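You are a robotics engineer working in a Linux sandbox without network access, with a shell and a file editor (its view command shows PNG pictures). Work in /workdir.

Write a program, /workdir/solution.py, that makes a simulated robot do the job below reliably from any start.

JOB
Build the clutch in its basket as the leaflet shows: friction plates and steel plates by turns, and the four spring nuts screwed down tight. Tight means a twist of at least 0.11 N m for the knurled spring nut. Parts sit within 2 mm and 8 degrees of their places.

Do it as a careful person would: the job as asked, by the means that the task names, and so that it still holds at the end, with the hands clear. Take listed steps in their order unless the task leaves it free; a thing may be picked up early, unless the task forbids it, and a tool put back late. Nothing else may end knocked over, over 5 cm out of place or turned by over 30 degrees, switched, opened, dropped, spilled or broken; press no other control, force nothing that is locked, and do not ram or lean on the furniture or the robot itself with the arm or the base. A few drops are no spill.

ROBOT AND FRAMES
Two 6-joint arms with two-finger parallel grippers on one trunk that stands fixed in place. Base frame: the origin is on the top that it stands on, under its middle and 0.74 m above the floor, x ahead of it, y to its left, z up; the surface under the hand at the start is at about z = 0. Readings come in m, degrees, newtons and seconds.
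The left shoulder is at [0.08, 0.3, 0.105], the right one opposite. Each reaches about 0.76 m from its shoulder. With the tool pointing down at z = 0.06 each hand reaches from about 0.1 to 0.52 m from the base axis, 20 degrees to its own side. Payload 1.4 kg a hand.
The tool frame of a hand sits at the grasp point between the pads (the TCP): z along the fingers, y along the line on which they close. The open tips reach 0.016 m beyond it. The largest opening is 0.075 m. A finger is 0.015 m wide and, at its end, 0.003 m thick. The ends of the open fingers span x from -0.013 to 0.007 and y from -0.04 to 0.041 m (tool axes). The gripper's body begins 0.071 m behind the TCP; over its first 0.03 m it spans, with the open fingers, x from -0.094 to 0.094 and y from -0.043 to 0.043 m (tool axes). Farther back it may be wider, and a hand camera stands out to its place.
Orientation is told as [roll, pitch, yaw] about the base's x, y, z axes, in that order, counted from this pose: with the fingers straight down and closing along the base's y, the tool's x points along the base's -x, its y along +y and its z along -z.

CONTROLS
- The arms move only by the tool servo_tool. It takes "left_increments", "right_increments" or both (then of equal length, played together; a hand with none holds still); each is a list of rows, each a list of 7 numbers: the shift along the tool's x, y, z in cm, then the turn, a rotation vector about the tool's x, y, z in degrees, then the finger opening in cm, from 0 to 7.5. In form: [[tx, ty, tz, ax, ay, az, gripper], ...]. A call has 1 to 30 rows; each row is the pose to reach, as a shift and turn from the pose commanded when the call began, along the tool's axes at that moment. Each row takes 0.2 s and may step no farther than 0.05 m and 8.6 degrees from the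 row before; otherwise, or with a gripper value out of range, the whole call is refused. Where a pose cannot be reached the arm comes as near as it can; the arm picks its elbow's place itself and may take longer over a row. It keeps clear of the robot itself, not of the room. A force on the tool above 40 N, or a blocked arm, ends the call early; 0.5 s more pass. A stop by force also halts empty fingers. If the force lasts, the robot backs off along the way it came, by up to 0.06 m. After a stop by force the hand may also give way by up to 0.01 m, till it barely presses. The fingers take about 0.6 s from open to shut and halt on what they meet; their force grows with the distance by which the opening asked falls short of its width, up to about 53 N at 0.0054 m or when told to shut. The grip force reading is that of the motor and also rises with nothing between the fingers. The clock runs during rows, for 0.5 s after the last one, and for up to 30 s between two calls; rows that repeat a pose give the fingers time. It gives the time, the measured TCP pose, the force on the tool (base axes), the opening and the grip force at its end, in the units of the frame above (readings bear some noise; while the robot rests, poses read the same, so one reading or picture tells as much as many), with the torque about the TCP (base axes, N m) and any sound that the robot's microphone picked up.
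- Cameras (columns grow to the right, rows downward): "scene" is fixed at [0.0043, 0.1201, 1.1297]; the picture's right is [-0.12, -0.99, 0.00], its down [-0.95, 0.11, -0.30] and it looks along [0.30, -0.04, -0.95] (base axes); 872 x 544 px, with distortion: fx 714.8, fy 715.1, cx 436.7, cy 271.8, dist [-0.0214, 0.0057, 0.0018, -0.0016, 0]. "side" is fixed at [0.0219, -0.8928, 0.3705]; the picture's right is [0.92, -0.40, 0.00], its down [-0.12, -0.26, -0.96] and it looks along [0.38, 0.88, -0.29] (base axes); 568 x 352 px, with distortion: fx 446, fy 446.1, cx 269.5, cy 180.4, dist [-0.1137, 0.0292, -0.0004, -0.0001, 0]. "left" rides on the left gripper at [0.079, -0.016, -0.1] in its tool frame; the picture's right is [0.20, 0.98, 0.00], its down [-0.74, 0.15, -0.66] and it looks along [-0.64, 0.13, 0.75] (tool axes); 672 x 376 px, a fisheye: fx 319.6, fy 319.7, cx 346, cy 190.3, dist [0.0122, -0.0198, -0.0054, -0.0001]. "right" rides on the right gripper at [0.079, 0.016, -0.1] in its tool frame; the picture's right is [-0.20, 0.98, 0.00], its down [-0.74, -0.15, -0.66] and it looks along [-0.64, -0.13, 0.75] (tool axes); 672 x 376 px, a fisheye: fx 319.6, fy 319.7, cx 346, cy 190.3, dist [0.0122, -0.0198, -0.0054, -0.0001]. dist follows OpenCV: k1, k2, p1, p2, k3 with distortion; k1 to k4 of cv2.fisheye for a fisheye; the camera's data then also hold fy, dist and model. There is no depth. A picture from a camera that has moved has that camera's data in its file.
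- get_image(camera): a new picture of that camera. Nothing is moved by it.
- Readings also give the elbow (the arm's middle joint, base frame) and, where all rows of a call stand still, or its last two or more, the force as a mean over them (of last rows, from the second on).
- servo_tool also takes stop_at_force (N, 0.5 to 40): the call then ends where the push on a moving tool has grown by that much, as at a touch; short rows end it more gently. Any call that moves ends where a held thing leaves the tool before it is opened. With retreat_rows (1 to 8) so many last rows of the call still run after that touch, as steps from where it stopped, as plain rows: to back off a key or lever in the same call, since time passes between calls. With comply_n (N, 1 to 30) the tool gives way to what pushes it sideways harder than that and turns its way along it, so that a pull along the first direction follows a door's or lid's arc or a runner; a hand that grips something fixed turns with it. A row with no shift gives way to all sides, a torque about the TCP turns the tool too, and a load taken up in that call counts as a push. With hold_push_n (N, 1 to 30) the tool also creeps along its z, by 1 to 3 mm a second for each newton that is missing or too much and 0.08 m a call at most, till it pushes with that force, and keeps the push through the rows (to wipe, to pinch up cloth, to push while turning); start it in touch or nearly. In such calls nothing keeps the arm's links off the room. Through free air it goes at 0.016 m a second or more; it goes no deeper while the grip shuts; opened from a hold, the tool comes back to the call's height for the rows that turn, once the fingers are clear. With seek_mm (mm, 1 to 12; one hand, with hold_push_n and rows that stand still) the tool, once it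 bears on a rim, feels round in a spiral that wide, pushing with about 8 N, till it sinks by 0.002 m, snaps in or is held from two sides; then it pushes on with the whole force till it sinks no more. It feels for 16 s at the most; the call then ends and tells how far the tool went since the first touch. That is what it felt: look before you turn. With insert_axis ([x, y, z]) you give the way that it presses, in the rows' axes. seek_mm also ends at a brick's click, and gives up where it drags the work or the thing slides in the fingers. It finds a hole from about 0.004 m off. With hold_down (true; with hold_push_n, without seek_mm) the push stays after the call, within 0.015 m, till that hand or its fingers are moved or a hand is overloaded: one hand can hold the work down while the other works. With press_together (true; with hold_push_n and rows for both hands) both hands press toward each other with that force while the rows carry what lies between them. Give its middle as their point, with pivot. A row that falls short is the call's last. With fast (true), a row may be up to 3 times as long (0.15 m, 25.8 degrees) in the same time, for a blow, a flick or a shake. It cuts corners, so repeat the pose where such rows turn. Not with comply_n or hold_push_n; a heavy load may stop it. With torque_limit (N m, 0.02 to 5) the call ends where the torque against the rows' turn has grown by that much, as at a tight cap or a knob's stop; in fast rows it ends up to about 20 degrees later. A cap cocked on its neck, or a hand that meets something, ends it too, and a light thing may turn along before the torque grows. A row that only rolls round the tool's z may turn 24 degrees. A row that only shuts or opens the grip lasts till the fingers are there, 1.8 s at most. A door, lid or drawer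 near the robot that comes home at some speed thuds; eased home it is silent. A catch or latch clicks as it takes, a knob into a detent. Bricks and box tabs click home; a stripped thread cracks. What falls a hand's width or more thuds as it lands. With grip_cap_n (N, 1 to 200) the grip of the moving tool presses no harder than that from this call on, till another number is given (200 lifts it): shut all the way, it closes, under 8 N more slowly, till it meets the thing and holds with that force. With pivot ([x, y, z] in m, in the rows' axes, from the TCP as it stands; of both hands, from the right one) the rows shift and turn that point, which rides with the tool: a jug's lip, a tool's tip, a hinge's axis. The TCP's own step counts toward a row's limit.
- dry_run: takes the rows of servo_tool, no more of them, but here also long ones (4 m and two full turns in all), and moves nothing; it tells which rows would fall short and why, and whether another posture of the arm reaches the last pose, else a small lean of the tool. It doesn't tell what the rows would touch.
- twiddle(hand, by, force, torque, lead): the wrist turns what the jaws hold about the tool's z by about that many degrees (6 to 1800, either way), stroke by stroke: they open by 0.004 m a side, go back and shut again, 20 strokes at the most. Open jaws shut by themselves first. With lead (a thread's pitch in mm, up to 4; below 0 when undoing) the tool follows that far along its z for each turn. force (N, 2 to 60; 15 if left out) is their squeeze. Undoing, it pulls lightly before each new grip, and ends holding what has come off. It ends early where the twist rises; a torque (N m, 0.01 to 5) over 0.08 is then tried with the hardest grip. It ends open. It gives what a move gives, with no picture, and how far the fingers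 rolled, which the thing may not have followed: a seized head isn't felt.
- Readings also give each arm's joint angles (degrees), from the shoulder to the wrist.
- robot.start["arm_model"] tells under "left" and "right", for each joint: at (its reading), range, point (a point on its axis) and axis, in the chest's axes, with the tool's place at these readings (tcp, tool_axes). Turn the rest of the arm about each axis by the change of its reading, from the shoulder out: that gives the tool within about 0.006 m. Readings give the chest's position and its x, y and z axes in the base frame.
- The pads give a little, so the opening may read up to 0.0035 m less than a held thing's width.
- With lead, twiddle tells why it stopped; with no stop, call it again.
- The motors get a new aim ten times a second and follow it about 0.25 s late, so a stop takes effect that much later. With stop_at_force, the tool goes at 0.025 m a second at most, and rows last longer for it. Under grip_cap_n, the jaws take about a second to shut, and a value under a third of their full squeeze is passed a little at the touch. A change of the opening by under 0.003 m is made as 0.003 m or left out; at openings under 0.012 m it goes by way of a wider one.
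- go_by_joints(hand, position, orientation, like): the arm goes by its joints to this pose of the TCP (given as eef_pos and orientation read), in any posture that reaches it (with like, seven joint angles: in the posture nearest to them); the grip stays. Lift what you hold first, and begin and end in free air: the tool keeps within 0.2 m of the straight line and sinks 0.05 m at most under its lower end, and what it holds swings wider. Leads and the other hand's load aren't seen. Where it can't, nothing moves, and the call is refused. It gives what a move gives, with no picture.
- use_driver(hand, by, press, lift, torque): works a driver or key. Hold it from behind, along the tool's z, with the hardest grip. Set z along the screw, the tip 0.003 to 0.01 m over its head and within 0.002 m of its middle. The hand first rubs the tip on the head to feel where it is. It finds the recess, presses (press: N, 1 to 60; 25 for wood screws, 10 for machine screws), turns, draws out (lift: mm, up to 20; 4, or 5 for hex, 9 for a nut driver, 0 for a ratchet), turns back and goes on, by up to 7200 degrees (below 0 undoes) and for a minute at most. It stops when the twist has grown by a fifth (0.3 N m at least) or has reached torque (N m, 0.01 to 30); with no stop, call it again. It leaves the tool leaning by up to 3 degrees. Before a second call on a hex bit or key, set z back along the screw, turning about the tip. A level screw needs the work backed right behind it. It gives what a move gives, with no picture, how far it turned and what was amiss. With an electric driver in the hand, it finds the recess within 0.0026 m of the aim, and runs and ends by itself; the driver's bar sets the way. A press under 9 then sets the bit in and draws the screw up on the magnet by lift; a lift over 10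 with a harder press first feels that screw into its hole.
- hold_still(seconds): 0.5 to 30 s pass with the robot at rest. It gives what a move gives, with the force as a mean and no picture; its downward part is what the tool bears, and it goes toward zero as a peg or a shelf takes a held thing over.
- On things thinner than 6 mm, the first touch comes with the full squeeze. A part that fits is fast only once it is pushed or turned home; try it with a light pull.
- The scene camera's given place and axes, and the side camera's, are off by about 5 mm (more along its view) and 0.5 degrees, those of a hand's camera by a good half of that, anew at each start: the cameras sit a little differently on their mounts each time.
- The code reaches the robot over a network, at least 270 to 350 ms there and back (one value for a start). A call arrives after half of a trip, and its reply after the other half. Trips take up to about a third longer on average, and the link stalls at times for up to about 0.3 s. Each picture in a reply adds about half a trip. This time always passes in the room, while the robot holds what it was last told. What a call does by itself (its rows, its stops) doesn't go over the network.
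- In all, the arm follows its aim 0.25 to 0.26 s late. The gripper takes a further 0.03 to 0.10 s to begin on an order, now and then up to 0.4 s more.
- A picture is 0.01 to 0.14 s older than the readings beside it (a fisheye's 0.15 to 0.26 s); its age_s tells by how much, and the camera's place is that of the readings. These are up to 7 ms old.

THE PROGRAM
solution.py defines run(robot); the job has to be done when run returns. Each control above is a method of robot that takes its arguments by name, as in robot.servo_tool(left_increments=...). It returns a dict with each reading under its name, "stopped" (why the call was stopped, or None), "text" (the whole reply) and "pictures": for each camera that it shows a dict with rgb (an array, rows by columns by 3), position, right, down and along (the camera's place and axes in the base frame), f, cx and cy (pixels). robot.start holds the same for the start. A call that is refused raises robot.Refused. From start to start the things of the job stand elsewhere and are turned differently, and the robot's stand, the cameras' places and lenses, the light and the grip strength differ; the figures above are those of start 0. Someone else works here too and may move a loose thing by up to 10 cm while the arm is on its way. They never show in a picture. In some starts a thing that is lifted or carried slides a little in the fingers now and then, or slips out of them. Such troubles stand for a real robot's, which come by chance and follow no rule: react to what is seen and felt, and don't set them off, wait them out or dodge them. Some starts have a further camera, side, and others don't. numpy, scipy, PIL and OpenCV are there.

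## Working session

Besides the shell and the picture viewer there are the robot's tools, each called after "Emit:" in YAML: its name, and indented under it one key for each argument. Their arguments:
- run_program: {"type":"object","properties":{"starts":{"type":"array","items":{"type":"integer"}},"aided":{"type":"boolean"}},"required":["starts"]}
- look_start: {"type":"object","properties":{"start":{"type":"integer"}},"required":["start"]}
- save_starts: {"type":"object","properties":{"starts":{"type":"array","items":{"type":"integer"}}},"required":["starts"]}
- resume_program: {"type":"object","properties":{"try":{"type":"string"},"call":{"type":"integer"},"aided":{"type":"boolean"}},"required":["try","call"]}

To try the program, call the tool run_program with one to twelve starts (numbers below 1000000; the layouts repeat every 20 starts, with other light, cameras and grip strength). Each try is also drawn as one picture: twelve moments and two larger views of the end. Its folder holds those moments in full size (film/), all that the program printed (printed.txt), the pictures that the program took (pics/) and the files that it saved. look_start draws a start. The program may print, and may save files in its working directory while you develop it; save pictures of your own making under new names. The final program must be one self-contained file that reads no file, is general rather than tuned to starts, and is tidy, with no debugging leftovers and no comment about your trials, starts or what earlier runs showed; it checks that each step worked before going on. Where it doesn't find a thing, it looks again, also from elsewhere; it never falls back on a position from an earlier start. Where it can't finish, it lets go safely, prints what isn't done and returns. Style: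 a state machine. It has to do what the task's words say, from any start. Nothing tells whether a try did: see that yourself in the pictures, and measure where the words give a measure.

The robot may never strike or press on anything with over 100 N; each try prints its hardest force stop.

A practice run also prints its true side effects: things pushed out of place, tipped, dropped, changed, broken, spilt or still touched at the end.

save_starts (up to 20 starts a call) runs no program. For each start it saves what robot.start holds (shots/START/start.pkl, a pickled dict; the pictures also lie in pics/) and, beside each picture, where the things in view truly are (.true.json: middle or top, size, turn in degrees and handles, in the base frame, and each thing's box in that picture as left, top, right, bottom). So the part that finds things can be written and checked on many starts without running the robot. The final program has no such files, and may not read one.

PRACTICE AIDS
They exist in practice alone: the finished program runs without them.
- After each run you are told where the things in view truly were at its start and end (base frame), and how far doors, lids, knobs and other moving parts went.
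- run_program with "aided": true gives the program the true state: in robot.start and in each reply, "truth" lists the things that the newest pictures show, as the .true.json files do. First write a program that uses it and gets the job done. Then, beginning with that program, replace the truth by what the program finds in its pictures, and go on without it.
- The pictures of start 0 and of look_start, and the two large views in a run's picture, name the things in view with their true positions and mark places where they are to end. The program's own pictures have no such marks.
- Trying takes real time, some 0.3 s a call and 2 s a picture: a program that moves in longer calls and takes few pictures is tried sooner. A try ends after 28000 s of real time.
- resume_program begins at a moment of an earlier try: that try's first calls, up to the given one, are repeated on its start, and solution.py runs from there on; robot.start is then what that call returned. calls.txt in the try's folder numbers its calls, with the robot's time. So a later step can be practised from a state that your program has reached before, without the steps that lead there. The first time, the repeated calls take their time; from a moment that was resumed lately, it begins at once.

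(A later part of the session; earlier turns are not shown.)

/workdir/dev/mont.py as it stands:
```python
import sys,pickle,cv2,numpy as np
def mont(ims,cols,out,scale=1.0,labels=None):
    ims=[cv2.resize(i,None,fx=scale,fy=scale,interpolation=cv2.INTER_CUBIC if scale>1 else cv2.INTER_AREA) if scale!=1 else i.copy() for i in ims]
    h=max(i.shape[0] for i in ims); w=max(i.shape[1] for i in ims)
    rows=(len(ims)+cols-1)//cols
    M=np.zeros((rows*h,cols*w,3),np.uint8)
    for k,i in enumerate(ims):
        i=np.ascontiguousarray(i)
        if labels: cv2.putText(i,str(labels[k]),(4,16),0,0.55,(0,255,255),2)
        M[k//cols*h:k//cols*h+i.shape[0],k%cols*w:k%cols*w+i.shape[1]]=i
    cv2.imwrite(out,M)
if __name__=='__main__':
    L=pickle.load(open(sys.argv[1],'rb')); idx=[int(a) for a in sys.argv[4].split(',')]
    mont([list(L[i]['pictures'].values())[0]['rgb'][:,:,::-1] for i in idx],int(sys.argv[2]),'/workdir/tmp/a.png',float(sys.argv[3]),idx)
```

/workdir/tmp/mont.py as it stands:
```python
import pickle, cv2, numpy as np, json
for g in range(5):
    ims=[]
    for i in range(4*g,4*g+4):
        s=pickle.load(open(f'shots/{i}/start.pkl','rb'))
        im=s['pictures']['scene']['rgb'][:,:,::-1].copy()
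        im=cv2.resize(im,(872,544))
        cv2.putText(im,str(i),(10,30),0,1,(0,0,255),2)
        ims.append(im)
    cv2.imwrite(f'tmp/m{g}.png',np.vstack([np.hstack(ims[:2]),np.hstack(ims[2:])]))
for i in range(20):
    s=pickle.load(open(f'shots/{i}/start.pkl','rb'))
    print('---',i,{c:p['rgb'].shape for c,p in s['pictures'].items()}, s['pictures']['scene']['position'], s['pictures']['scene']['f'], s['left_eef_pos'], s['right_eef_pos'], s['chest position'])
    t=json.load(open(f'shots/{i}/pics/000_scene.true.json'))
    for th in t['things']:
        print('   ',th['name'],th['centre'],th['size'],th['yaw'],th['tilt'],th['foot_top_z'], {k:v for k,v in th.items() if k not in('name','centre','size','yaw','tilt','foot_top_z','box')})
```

View /workdir/tmp/a.png

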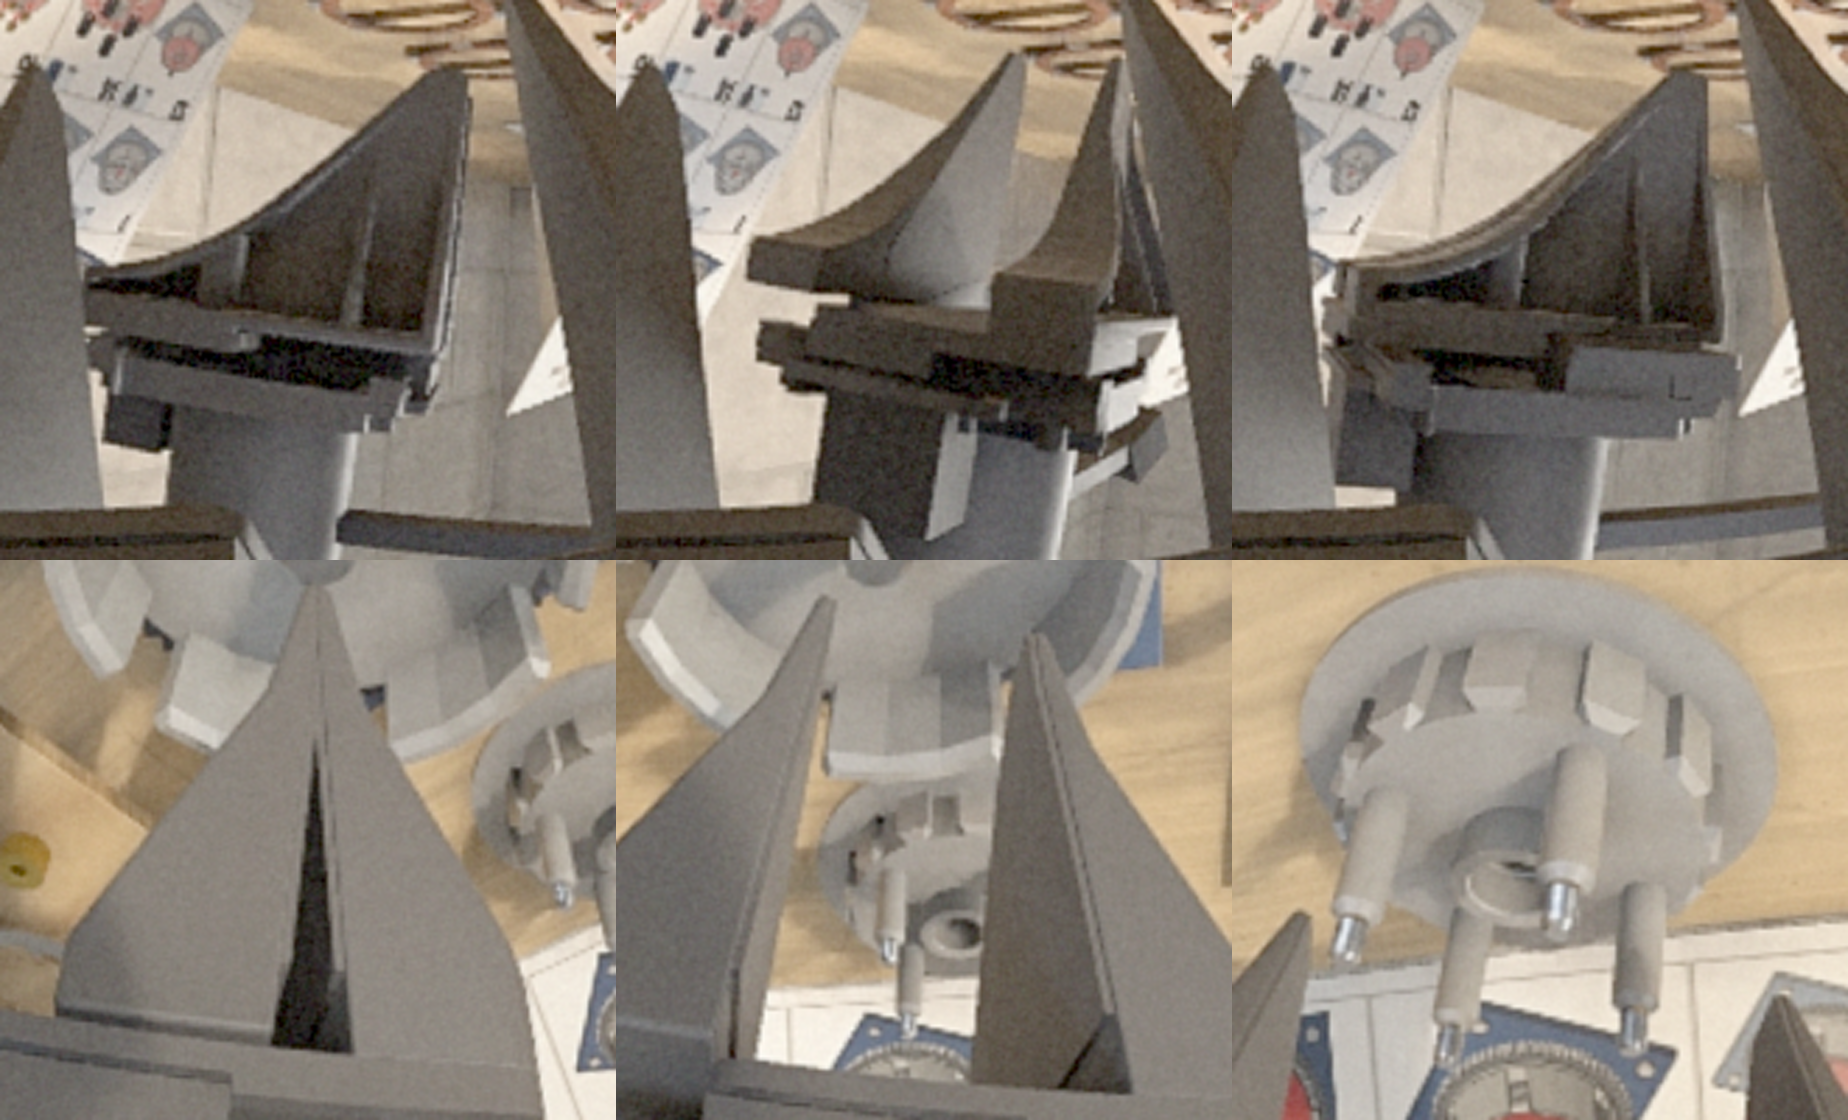

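```bash
cd /workdir; cat > dev/v0.py <<'E'
import numpy as np, cv2, pickle
from scipy.spatial.transform import Rotation as Rot
def T_of(R,p):
    T=np.eye(4); T[:3,:3]=R; T[:3,3]=p; return T
def inv(T): return T_of(T[:3,:3].T,-T[:3,:3].T@T[:3,3])
def xf(T,P): return P@T[:3,:3].T+T[:3,3]
def exp6(d): return T_of(Rot.from_rotvec(d[3:]).as_matrix(),d[:3])
def log6(T): return np.r_[T[:3,3],Rot.from_matrix(T[:3,:3]).as_rotvec()]
def pose(x,y,z,yaw=0): return T_of(Rot.from_euler('z',yaw,degrees=True).as_matrix(),[x,y,z])
class View:
    def __init__(s,p,mask=None):
        s.rgb=p['rgb']; s.fx=p['f']; s.fy=p.get('fy',p['f']); s.cx=p['cx']; s.cy=p['cy']; s.d=np.array(p['dist']); s.fish=p['model']=='fisheye'
        s.T=T_of(Rot.from_matrix(np.array([p['right'],p['down'],p['along']]).T).as_matrix(),np.array(p['position'])*1000)
        s.im=cv2.GaussianBlur(np.sqrt(s.rgb.astype(np.float32)+10)*22,(0,0),0.6)
        s.h,s.w=s.rgb.shape[:2]
        s.ok=np.ones((s.h,s.w),np.uint8) if mask is None else mask
    def proj(s,P):
        x,y,z=P[...,0],P[...,1],P[...,2]; d=s.d
        if s.fish:
            r=np.hypot(x,y)+1e-9; t=np.arctan2(r,z); t2=t*t
            k=t*(1+t2*(d[0]+t2*(d[1]+t2*(d[2]+t2*d[3]))))/r; u,v=x*k,y*k
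        else:
            x=x/z;y=y/z; r2=x*x+y*y; k=1+r2*(d[0]+r2*(d[1]+r2*d[4]))
            u=x*k+2*d[2]*x*y+d[3]*(r2+2*x*x); v=y*k+d[2]*(r2+2*y*y)+2*d[3]*x*y
        return np.stack([u*s.fx+s.cx,v*s.fy+s.cy],-1)
    def ray(s,uv):
        uv=np.array(uv,float).reshape(-1,1,2); K=np.array([[s.fx,0,s.cx],[0,s.fy,s.cy],[0,0,1]])
        n=(cv2.fisheye.undistortPoints(uv,K,s.d) if s.fish else cv2.undistortPoints(uv,K,s.d)).reshape(-1,2)
        r=np.c_[n,np.ones(len(n))]; return r/np.linalg.norm(r,axis=1)[:,None]
    def omaps(s):
        if not hasattr(s,'_om'):
            im=cv2.GaussianBlur(s.im,(0,0),0.8)
            gx=cv2.Sobel(im,cv2.CV_32F,1,0)/8; gy=cv2.Sobel(im,cv2.CV_32F,0,1)/8
            a=(gx*gx).sum(2); b=(gx*gy).sum(2); c=(gy*gy).sum(2); M=[]
            for k in range(8):
                t=k*np.pi/8; C,S=np.cos(t),np.sin(t)
                e=a*C*C+2*b*C*S+c*S*S
                M.append(cv2.GaussianBlur((e/(a+c+25))**2,(0,0),1.2))
            M=np.array(M); s._om=M-M.mean(0)
        return s._om
class Shape:
    def __init__(s,step=2.0): s.P=[];s.D=[];s.tag=[];s.cyl=[];s.sol=[];s.step=step
    def line(s,a,b,tag='',n=None):
        a=np.array(a,float);b=np.array(b,float); n=n or 6
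        for t in (np.arange(n)+.5)/n: s.P.append(a+(b-a)*t); s.D.append((b-a)/np.linalg.norm(b-a)); s.tag.append(tag)
    def arc(s,r,z,n,c=(0,0),a0=0,a1=360,tag=''):
        for t in np.radians(a0+(a1-a0)*(np.arange(n)+.5)/n):
            s.P.append([c[0]+r*np.cos(t),c[1]+r*np.sin(t),z]); s.D.append([-np.sin(t),np.cos(t),0]); s.tag.append(tag)
    def side(s,r,z0,z1,n,c=(0,0),r1=None,tag=''): s.cyl.append((c,r,r if r1 is None else r1,z0,z1,n,tag))
    def solid(s,r0,r1,z0,z1,c=(0,0),sec=None): s.sol.append((c,r0,r1,z0,z1,sec))
    def edges(s,eye):
        P=list(s.P);D=list(s.D);tag=list(s.tag)
        for c,r0,r1,z0,z1,n,tg in s.cyl:
            v=eye[:2]-c; d=np.hypot(*v); a=np.arctan2(v[1],v[0])
            q=np.clip((r0+(r1-r0)*(eye[2]-z0)/(z1-z0))/d,-.999,.999)
            for sg in (1,-1):
                t=a+sg*np.arccos(q); u=np.array([np.cos(t),np.sin(t)])
                A=np.r_[c+u*r0,z0];B=np.r_[c+u*r1,z1]
                for f in (np.arange(n)+.5)/n: P.append(A+(B-A)*f); D.append((B-A)/np.linalg.norm(B-A)); tag.append(tg)
        return np.array(P),np.array(D),np.array(tag)
    def inside(s,Q,m=0.25):
        ins=np.zeros(Q.shape[:-1],bool)
        for c,r0,r1,z0,z1,sec in s.sol:
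            x=Q[...,0]-c[0];y=Q[...,1]-c[1]; r=np.hypot(x,y)
            i=(r<r1-m)&(r>r0+m if r0 else True)&(Q[...,2]>z0+m)&(Q[...,2]<z1-m)
            if sec:
                n,ph,hw,keep=sec; a=(np.arctan2(y,x)-np.radians(ph)+np.pi/n)%(2*np.pi/n)-np.pi/n; w=np.abs(r*np.sin(a))
                i&=(w<hw-m) if keep else (w>hw+m)
            ins|=i
        return ins
    def visible(s,P,eye):
        d=eye-P; d/=np.linalg.norm(d,axis=1)[:,None]
        t=np.r_[np.arange(.6,6,.6),np.arange(6,130,1.5)]
        return ~s.inside(P[:,None]+d[:,None]*t[:,None]).any(1)
def samples(v,sh,Tco,sel=None):
    eye=inv(Tco)[:3,3]; P,D,tag=sh.edges(eye)
    uv=v.proj(xf(Tco,P)); t=v.proj(xf(Tco,P+D*.1))-uv; ln=np.linalg.norm(t,axis=1); t/=ln[:,None]+1e-9
    if sel is None:
        sel=sh.visible(P,eye)&(uv[:,0]>4)&(uv[:,0]<v.w-5)&(uv[:,1]>4)&(uv[:,1]<v.h-5)&(ln>0.03*v.fx/np.linalg.norm(eye))
        iu=np.clip(uv.round().astype(int),0,[v.w-1,v.h-1]); sel&=v.ok[iu[:,1],iu[:,0]]>0
    return P[sel],uv[sel],np.c_[-t[:,1],t[:,0]][sel],sel,tag[sel]
def match(v,uv,n,R):
    o=np.arange(-np.ceil(R)-2,np.ceil(R)+2.01,.5); t=np.c_[n[:,1],-n[:,0]]; st=0
    for k in (-1,0,1):
        q=(uv[:,None]+n[:,None]*o[:,None]+k*t[:,None]).astype(np.float32)
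        st=st+cv2.remap(v.im,q[...,0],q[...,1],cv2.INTER_CUBIC,borderMode=cv2.BORDER_REPLICATE)/3
    g=np.linalg.norm(st[:,2:]-st[:,:-2],axis=2); o=o[1:-1]
    a,b,c=g[:,:-2],g[:,1:-1],g[:,2:]; pk=(b>=a)&(b>c); off=o[1:-1]+.25*(a-c)/np.minimum(a-2*b+c,-1e-6)
    s=b*b/(b*b+100); sc=np.where(pk&(np.abs(off)<=R),s*np.exp(-(off/R)**2),0); j=sc.argmax(1); i=np.arange(len(j))
    return np.where(sc[i,j]>0,off[i,j],0),np.where(sc[i,j]>0,s[i,j],0)
def jac(v,Tco,P,n):
    uv=v.proj(xf(Tco,P)); G=np.stack([((v.proj(xf(Tco,P+e*.01))-uv)*n).sum(1)/.01 for e in np.eye(3)],1)
    return np.c_[G,np.cross(P,G)]
def refine(v,sh,Tco,sig,Rs=(6,4,3,2,2,1.5,1.5)):
    T0=Tco; W=np.diag(1/np.array(sig,float)**2)
    for R in Rs:
        P,uv,n,sel,tag=samples(v,sh,Tco)
        if len(P)<8: return Tco,0,None
        off,s=match(v,uv,n,R); J=jac(v,Tco,P,n); e0=log6(inv(T0)@Tco); d=np.zeros(6)
        for it in range(4):
            r=off-J@d; w=s/(1+(r/(.3*R))**2)
            H=(J.T*w)@J; d=np.linalg.solve(H+W,(J.T*w)@off-W@e0)
        Tco=Tco@exp6(d)
    return Tco,float(np.mean(s*np.exp(-r*r/.8))),H
def search(v,sh,Tco,rad,step,dzs=(0,),yaws=(0,),top=4):
    M=v.omaps(); g=np.arange(-rad,rad+.01,step); G=np.stack(np.meshgrid(g,g),-1).reshape(-1,2); out=[]
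    for dz in dzs:
        for yaw in yaws:
            T=Tco@pose(0,0,dz,yaw); P,uv,n,sel,_=samples(v,sh,T)
            if len(P)<8: continue
            k=max(1,len(P)//200); P=P[::k];n=n[::k]
            b=np.round(np.arctan2(n[:,1],n[:,0])/(np.pi/8)).astype(int)%8
            q=v.proj(xf(T,P)[None]+(G@T[:3,:2].T)[:,None]).round().astype(int)
            sc=M[b[None],np.clip(q[...,1],0,v.h-1),np.clip(q[...,0],0,v.w-1)].mean(1); j=sc.argmax()
            out.append((sc[j],T@pose(*G[j],0)))
    out.sort(key=lambda a:-a[0]); return out[:top]
def draw(v,items,scale=3,crop=True,gamma=.7):
    im=cv2.resize((255*(v.rgb[:,:,::-1]/255.)**gamma).astype(np.uint8),None,fx=scale,fy=scale,interpolation=cv2.INTER_CUBIC); U=[]
    for sh,T in items:
        P,uv,n,sel,_=samples(v,sh,T); U.append(uv)
        for p in (uv+.5)*scale-.5: cv2.circle(im,(int(round(p[0])),int(round(p[1]))),1,(0,0,255) ,-1)
    if crop:
        U=np.vstack(U)*scale; a=np.maximum(U.min(0)-30,0).astype(int); b=(U.max(0)+30).astype(int); im=im[a[1]:b[1],a[0]:b[0]]
    return im
def gripper_mask(side,h=376,w=672):
    m=np.ones((h,w),np.uint8)
    if side=='left': polys=[[(258,120),(263,128),(232,330),(340,330),(352,308),(402,308),(425,152),(436,152),(520,270),(540,330),(500,376),(160,376),(120,265),(150,225),(225,160)]]
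    else: polys=[[(258,150),(272,165),(287,310),(340,310),(350,345),(462,330),(428,120),(440,120),(475,162),(575,255),(530,376),(145,330),(160,275),(215,205)]]
    cv2.fillPoly(m,[np.array(p) for p in polys],0)
    return cv2.erode(m,np.ones((9,9),np.uint8))
def load(path):
    L=pickle.load(open(path,'rb')); V=[]
    for r in L:
        c,p=list(r['pictures'].items())[0]
        v=View(p,gripper_mask(c) if c in('left','right') else None); v.cam=c; v.state=r.get('state'); v.truth=r.get('truth'); V.append(v)
    return V
E
cat > dev/shapes0.py <<'E'
from v0 import *
def rz(a,p):
    a=np.radians(a); return [p[0]*np.cos(a)-p[1]*np.sin(a),p[0]*np.sin(a)+p[1]*np.cos(a),p[2]]
PAR={'basket':dict(bz=6,ro=61,ri=56.5,top=70,ch=66,rt=59,floor=22,sw=7.5,sr=8,st=62,str=6,sc=57,bolt=62),
 'hub':dict(fr=53,fz=3,dr=38,dz=25,sr=43,sw=5,sz=21,br=14,bz=34,bi=8.5,pc=27.5,pr=4.5,pz=54,tr=2.5,tz=64),
 'friction':dict(ro=55,ri=44.5,t=3,tr=60,tw=5),
 'steel':dict(ro=53,ri=44.5,t=2,tr=40,tw=3.5),
 'press':dict(ro=53,t=5,br=17,bi=13.5,bz=24,pc=27.5,hr=5.2,fl=12)}
def basket(p):
    s=Shape()
    for a in range(0,360,90): s.line(rz(a,(75,-75,p['bz'])),rz(a,(75,75,p['bz'])),'base',30)
    for k in range(6):
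        a=60*k; 
        for r,z,tg in ((p['ro'],p['top'],'ro'),(p['rt'],p['top'],'rt'),(p['ri'],p['ch'],'ri'),(p['ri'],p['floor'],'floor')):
            h=np.degrees(np.arcsin((p['sw']+2)/r)); s.arc(r,z,14,a0=a+h,a1=a+60-h,tag=tg)
        for sg in (1,-1):
            for r in (p['ro'],p['ri']):
                x=np.sqrt(r*r-p['sw']**2); s.line(rz(a,(x,sg*p['sw'],p['floor']+2)),rz(a,(x,sg*p['sw'],p['ch']-2)),'slot',10)
    s.side(p['sr'],p['floor'],p['sc'],10,tag='shaft'); s.arc(p['str'],p['st'],16,tag='st')
    s.solid(0,p['ro'],0,p['floor']); s.solid(0,66,0,16); s.solid(p['ri'],p['ro'],0,p['ch'],sec=(6,0,p['sw'],False)); s.solid(p['rt'],p['ro'],0,p['top'],sec=(6,0,p['sw'],False))
    s.solid(0,p['sr'],0,p['sc']); s.solid(0,p['str'],0,p['st'])
    return s
def hub(p):
    s=Shape()
    s.arc(p['fr'],p['fz'],80,tag='fl'); s.solid(0,p['fr'],0,p['fz']); s.solid(0,p['dr'],0,p['dz']); s.solid(0,p['sr'],0,p['sz'],sec=(12,15,p['sw'],True))
    for k in range(12):
        a=15+30*k
        for sg in (1,-1): s.line(rz(a,(p['sr'],sg*p['sw'],p['fz']+1)),rz(a,(p['sr'],sg*p['sw'],p['sz']-1)),'spl',5)
        s.line(rz(a,(p['sr'],-p['sw'],p['fz'])),rz(a,(p['sr'],p['sw'],p['fz'])),'splf',3)
        s.arc(p['dr'],p['dz'],3,a0=a+9,a1=a+21,tag='dr')
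    s.arc(p['br'],p['bz'],30,tag='br'); s.arc(p['bi'],p['bz'],24,tag='bi'); s.arc(p['br'],p['dz'],24,tag='bf'); s.side(p['br'],p['dz'],p['bz'],3); s.solid(p['bi'],p['br'],0,p['bz'])
    for k in range(4):
        c=np.array(rz(45+90*k,(p['pc'],0,0))[:2])
        s.side(p['pr'],p['dz'],p['pz'],10,c,tag='post'); s.arc(p['pr'],p['pz'],10,c,tag='pt'); s.arc(p['pr'],p['dz'],10,c,tag='pf'); s.side(p['tr'],p['pz'],p['tz']-2,4,c,tag='th'); s.arc(p['tr']*.6,p['tz'],6,c,tag='tt')
        s.solid(0,p['pr'],0,p['pz'],c); s.solid(0,p['tr'],0,p['tz']-2,c)
    return s
def friction(p):
    s=Shape(); t=p['t']
    for k in range(6):
        a=60*k
        s.arc(p['ro'],t,14,a0=a+8,a1=a+52,tag='ro')
        s.line(rz(a,(p['tr'],-p['tw'],t)),rz(a,(p['tr'],p['tw'],t)),'tab',4)
        for sg in(1,-1): s.line(rz(a,(p['ro']-1,sg*p['tw'],t)),rz(a,(p['tr'],sg*p['tw'],t)),'tabs',3)
    s.arc(p['ri'],t,80,tag='ri')
    return s
def steel(p):
    s=Shape(); t=p['t']
    s.arc(p['ro'],t,100,tag='ro')
    for k in range(12):
        a=30*k+p.get('ph',0)
        s.arc(p['ri'],t,5,a0=a+7,a1=a+23,tag='ri')
        s.line(rz(a,(p['tr'],-p['tw'],t)),rz(a,(p['tr'],p['tw'],t)),'tab',3)
        for sg in(1,-1): s.line(rz(a,(p['ri']-.5,sg*p['tw'],t)),rz(a,(p['tr']+.5,sg*p['tw'],t)),'tabs',2)
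    return s
def press(p):
    s=Shape()
    s.arc(p['ro'],p['t'],100,tag='ro'); s.arc(p['ro'],0,100,tag='ro0'); s.solid(0,p['ro'],0,p['t']); s.solid(p['bi'],p['br'],0,p['bz']); s.solid(0,p['br'],0,p['fl'])
    s.arc(p['br'],p['bz'],30,tag='br'); s.arc(p['bi'],p['bz'],30,tag='bi'); s.arc(p['br'],p['t'],30,tag='bf'); s.side(p['br'],p['t'],p['bz'],5); s.arc(p['bi'],p['fl'],24,tag='fl')
    for k in range(4): s.arc(p['hr'],p['t'],14,rz(45+90*k,(p['pc'],0,0))[:2],tag='hole')
    return s
MK=dict(basket=basket,hub=hub,friction=friction,steel=steel,press=press)
E
cat > dev/geo1.py <<'E'
from shapes0 import *
from mont import mont
np.set_printoptions(suppress=True,linewidth=200,precision=2)
V=load('/workdir/runs/005_start5/log.pkl')
jobs=[('basket',pose(310,60,0,-90),[0,5,33]),('hub',pose(470,60,0,-90),[9,11]),('friction',pose(427,296,17,-90),[14]),('steel',pose(410,-205,17,-87),[34]),('press',pose(390,-414,10,-15),[43])]
ims=[]
for name,Tw,idx in jobs:
    sh=MK[name](PAR[name])
    for i in idx:
        v=V[i]; T0=inv(v.T)@Tw
        c=search(v,sh,T0,24,1.5,(-10,-5,0,5,10),(-4,0,4))
        best=max((refine(v,sh,T,[10,10,10,.1,.1,.1]) for _,T in c),key=lambda a:a[1])
        E=Tw@inv(best[0])@inv(v.T)
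        print(name,i,round(best[1],2),(Tw@inv(best[0]))[:3,3]-v.T[:3,3],np.degrees(log6(E)[3:]))
        ims.append(draw(v,[(sh,best[0])],2.4))
mont(ims,3,'/workdir/tmp/a.png')
E
cd dev; time python3 geo1.py
```

```text
basket 0 0.37 [ 2.08 17.08  2.72] [-1.    1.09  0.39]
basket 5 0.4 [-0.05 12.6  -2.49] [ 1.08  0.97 -0.52]
basket 33 0.42 [ -2.93 -12.9   -7.86] [-1.    0.26  0.14]
hub 9 0.33 [2.36 4.89 2.02] [1.34 2.94 1.19]
hub 11 0.31 [-0.58 10.12 -7.62] [ 0.66  1.45 -0.63]
friction 14 0.48 [ 0.82  0.65 14.23] [-1.7   2.36  2.24]
steel 34 0.45 [-3.07 -0.18 16.65] [ 0.62  2.66 -1.49]
press 43 0.44 [ 6.67 32.05 -5.74] [-7.12  2.06 -3.02]
real	0m5.680s
user	0m5.172s
sys	0m0.530s
```

View /workdir/tmp/a.png

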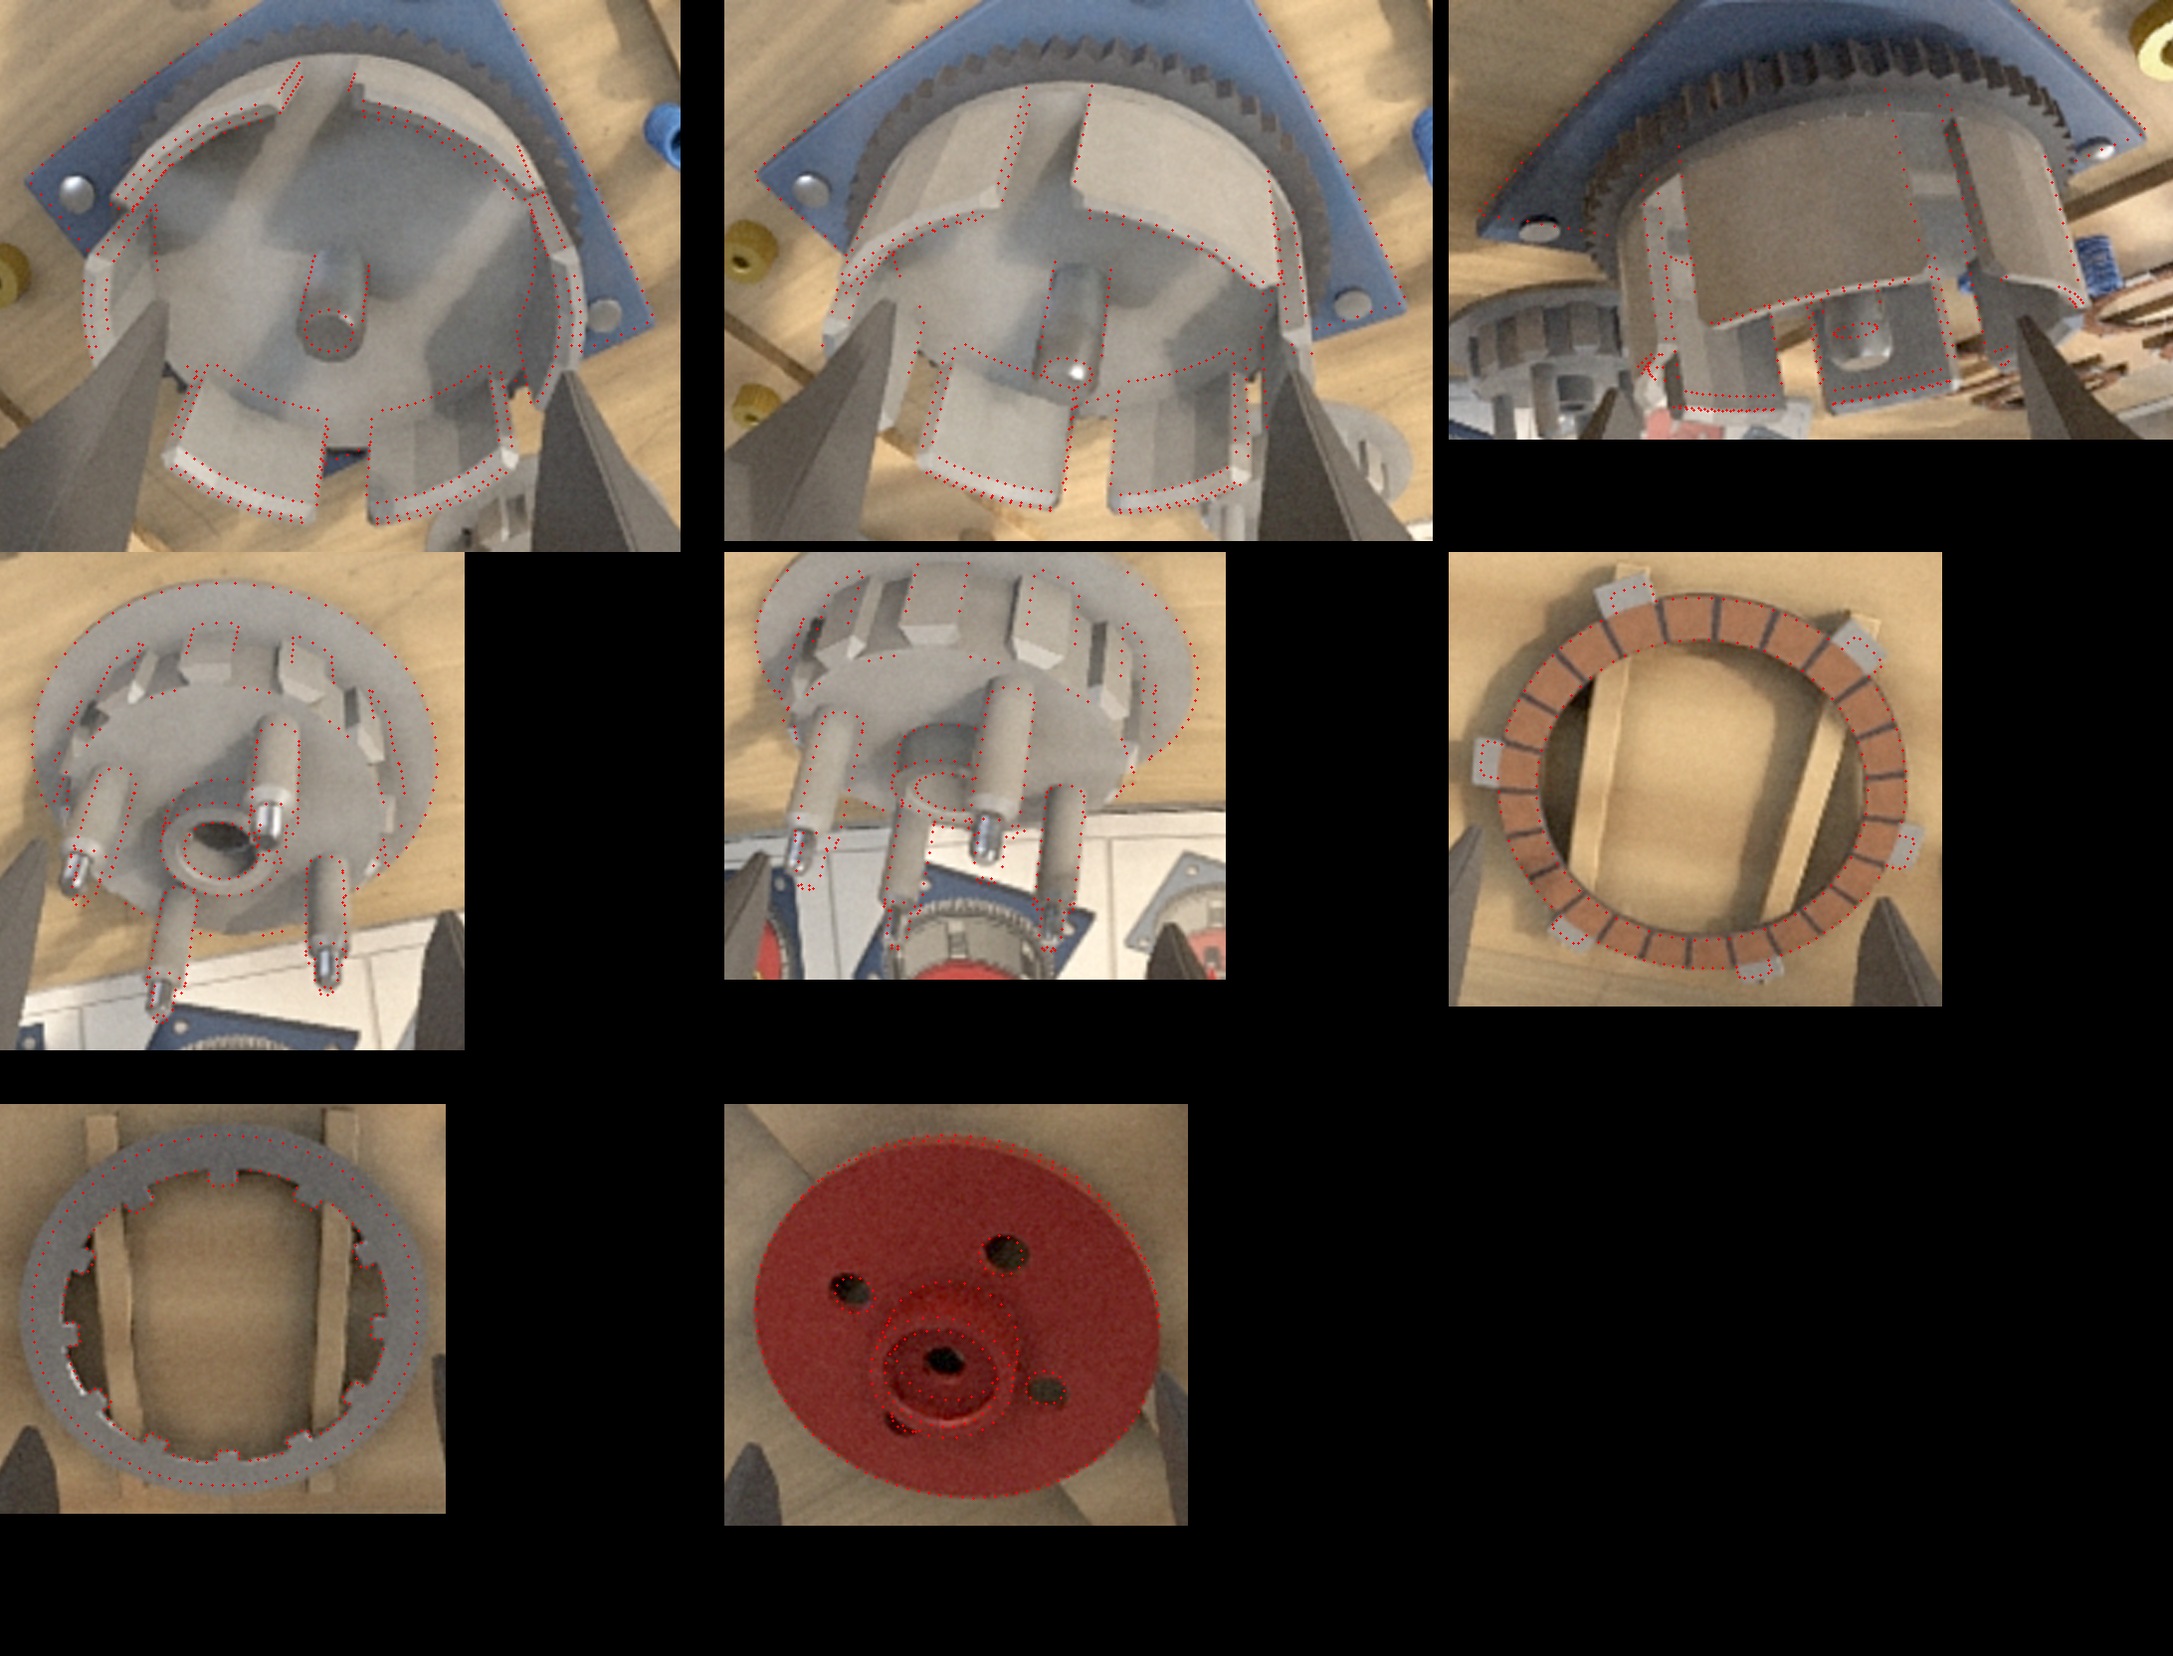

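```bash
cd /workdir/dev; cat > geofit.py <<'E'
from shapes0 import *
from mont import mont
np.set_printoptions(suppress=True,linewidth=200,precision=2)
def shapefit(mk,par,free,VT,Rs=(5,4,3,3,2,2,1.5,1.5,1.5),sig=None):
    par=dict(par); Ts=[T for v,T in VT]; T0=list(Ts); m=len(free); N=m+6*len(Ts)
    for R in Rs:
        sh=mk(par); shd=[mk({**par,k:par[k]+.02}) for k in free]; rows=[]
        for i,(v,_) in enumerate(VT):
            P,uv,n,sel,tag=samples(v,sh,Ts[i]); off,s=match(v,uv,n,R); J=np.zeros((len(P),N)); J[:,m+6*i:m+6*i+6]=jac(v,Ts[i],P,n)
            for j,s2 in enumerate(shd): J[:,j]=((samples(v,s2,Ts[i],sel)[1]-uv)*n).sum(1)/.02
            rows.append((J,off,s,tag))
        J,off,s,tag=[np.concatenate(a) for a in zip(*rows)]
        W=np.r_[np.full(m,1.),np.tile(1/np.array(sig or [10,10,10,.1,.1,.1])**2,len(Ts))]; d=np.zeros(N)
        e0=np.r_[np.zeros(m),np.concatenate([log6(inv(a)@b) for a,b in zip(T0,Ts)])] if sig else np.zeros(N)
        for it in range(5):
            r=off-J@d; w=s/(1+(r/(.3*R))**2); d=np.linalg.solve((J.T*w)@J+np.diag(W),(J.T*w)@off-W*e0)
        for j,k in enumerate(free): par[k]+=d[j]
        Ts=[T@exp6(d[m+6*i:m+6*i+6]) for i,T in enumerate(Ts)]
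    print({k:round(float(x),2) for k,x in par.items()})
    q=s*np.exp(-r*r/.8); print('  ',{str(t):round(float(q[tag==t].mean()),2) for t in set(tag)})
    return par,Ts
def init(V,idx,sh,Tw,yaws=(-4,0,4),thr=0.25):
    VT=[]
    for i in idx:
        v=V[i]; c=search(v,sh,inv(v.T)@Tw,24,1.5,(-10,-5,0,5,10),yaws)
        best=max((refine(v,sh,T,[10,10,10,.1,.1,.1]) for _,T in c),key=lambda a:a[1])
        if best[1]>thr: VT.append((v,best[0]))
        else: print('skip',i,best[1])
    return VT
if __name__=='__main__':
    V=load('/workdir/runs/005_start5/log.pkl'); U=load('/workdir/runs/003_start0/log.pkl')
    PAR['basket'].update(top=63,ch=59,st=70,sc=65,floor=19,ro=59.5,ri=55,rt=58,sw=7.5)
    PAR['friction'].update(ro=53,ri=42.5,tw=6.5)
    PAR['steel'].update(ri=42,tr=38,tw=3.3)
    PAR['press'].update(bz=24,t=4,br=16)
    PAR['hub'].update(sr=41,dr=37,tz=64,pz=54)
    ims=[];OUT={}
    for name,fixed,sets in [('basket',['st','bolt'],[(V,[0,1,2,3,4,5,6,7,8,29,30,31,32,33],pose(310,60,0,-90)),(U,[5,7],pose(310,60,0,-90))]),
        ('hub',['fr','tz'],[(V,[9,10,11,12,13],pose(470,60,0,-90)),(U,[9,10,22],pose(466,70,0,-87))]),
        ('friction',['tr','t'],[(V,[14,15,16],pose(427,296,17,-90)),(V,[17,18,19],pose(283,296,17,-90)),(U,[2],pose(424,327,17,-92))]),
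        ('steel',['ro','t'],[(V,[34,35,36],pose(410,-205,17,-87)),(V,[37,38,39],pose(266,-213,17,-87)),(U,[18],pose(296,-182,17,-89))]),
        ('press',['ro','bz'],[(V,[43,44,45,46],pose(390,-414,10,-15)),(U,[16],pose(441,-401,10,-87))])]:
        sh=MK[name](PAR[name]); VT=sum((init(a,b,sh,c) for a,b,c in sets),[])
        par,Ts=shapefit(MK[name],PAR[name],[k for k in PAR[name] if k not in fixed],VT)
        OUT[name]=par
        sh=MK[name](par)
        for j in {'basket':(5,13),'hub':(2,-1),'press':(-1,),'steel':(),'friction':(0,)}[name]: ims.append(draw(VT[j][0],[(sh,Ts[j])],2.4))
    pickle.dump(OUT,open('par.pkl','wb'))
    mont(ims,3,'/workdir/tmp/a.png')
E
time python3 geofit.py
```

```text
skip 33 0.23838616475019023
{'bz': 10.08, 'ro': 62.06, 'ri': 55.7, 'top': 68.41, 'ch': 65.38, 'rt': 58.8, 'floor': 30.03, 'sw': 7.48, 'sr': 8.59, 'st': 70.0, 'str': 6.8, 'sc': 65.0, 'bolt': 62.0}
   {'st': 0.29, 'ri': 0.46, 'ro': 0.51, 'rt': 0.58, 'floor': 0.3, 'base': 0.58, 'shaft': 0.67, 'slot': 0.64}
{'fr': 53.0, 'fz': 4.38, 'dr': 37.65, 'dz': 25.44, 'sr': 40.95, 'sw': 5.69, 'sz': 21.0, 'br': 13.02, 'bz': 36.16, 'bi': 8.68, 'pc': 29.05, 'pr': 4.94, 'pz': 56.53, 'tr': 2.55, 'tz': 64.0}
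   {'spl': 0.65, 'br': 0.66, '': 0.42, 'post': 0.6, 'th': 0.49, 'bi': 0.66, 'pf': 0.56, 'dr': 0.59, 'fl': 0.6, 'bf': 0.6, 'tt': 0.49, 'splf': 0.59, 'pt': 0.26}
{'ro': 53.34, 'ri': 42.28, 't': 3.0, 'tr': 60.0, 'tw': 6.47}
   {'ri': 0.71, 'ro': 0.75, 'tabs': 0.71, 'tab': 0.7}
{'ro': 53.0, 'ri': 41.89, 't': 2.0, 'tr': 38.35, 'tw': 3.35}
   {'tab': 0.77, 'ro': 0.62, 'tabs': 0.81, 'ri': 0.79}
{'ro': 53.0, 't': 7.86, 'br': 17.57, 'bi': 14.26, 'bz': 24.0, 'pc': 29.03, 'hr': 5.54, 'fl': 16.0}
   {'': 0.54, 'br': 0.5, 'bi': 0.57, 'ro': 0.78, 'fl': 0.31, 'bf': 0.5, 'ro0': 0.68, 'hole': 0.59}
real	0m30.172s
user	0m32.163s
sys	0m0.996s
```

View /workdir/tmp/a.png

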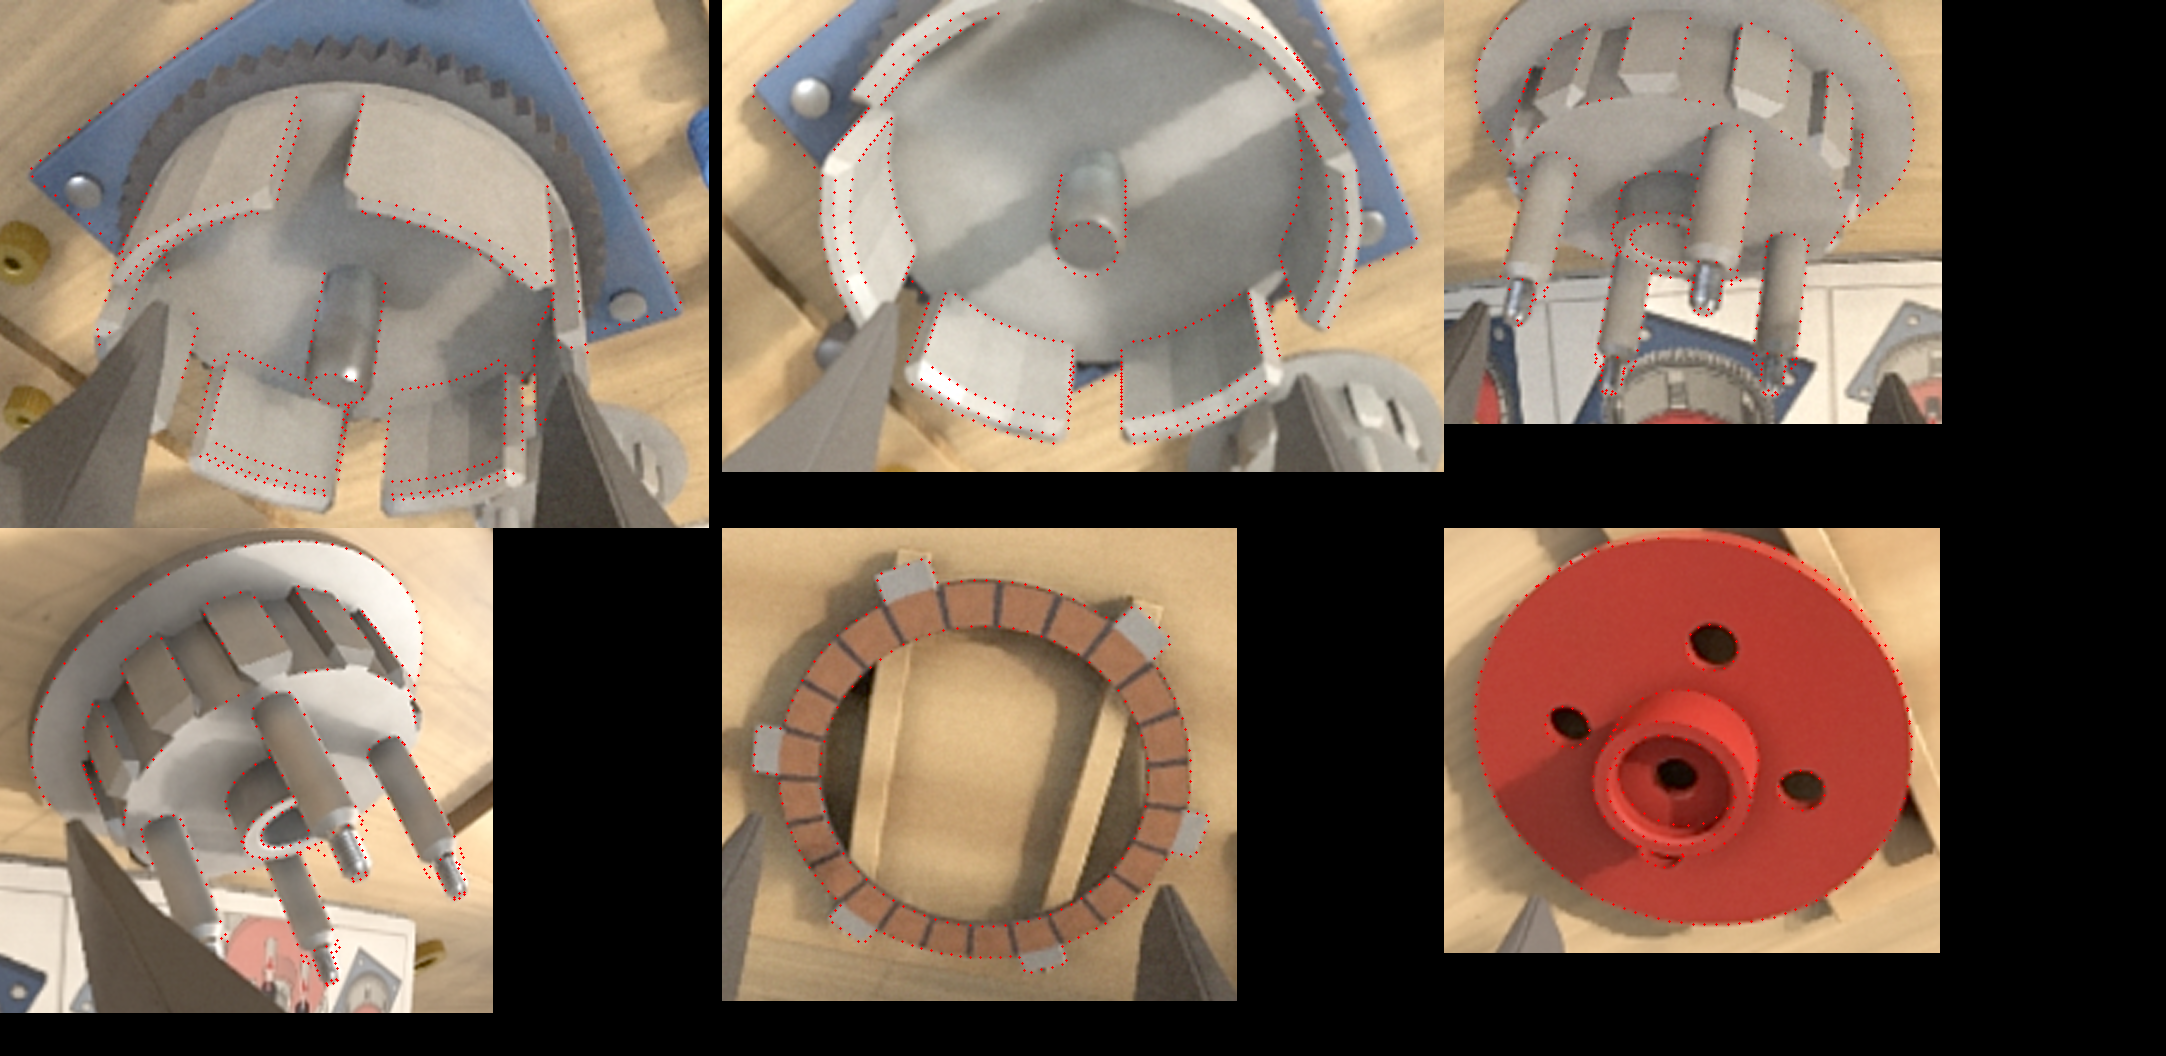

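```bash
cd /workdir/dev; python3 - <<'E'
from shapes0 import *
from mont import mont
V=load('/workdir/runs/005_start5/log.pkl'); U=load('/workdir/runs/003_start0/log.pkl')
def g(v,x0,y0,w,h,gm=.8): return (255*(v.rgb[y0:y0+h,x0:x0+w,::-1]/255.)**gm).astype(np.uint8)
mont([g(U[5],200,0,280,200),g(U[20],400,0,272,220),g(V[33],200,0,290,190,.6),g(U[18],470,60,200,220,.6)],2,'/workdir/tmp/a.png',3.2)
E
```

```text
(no output)
```

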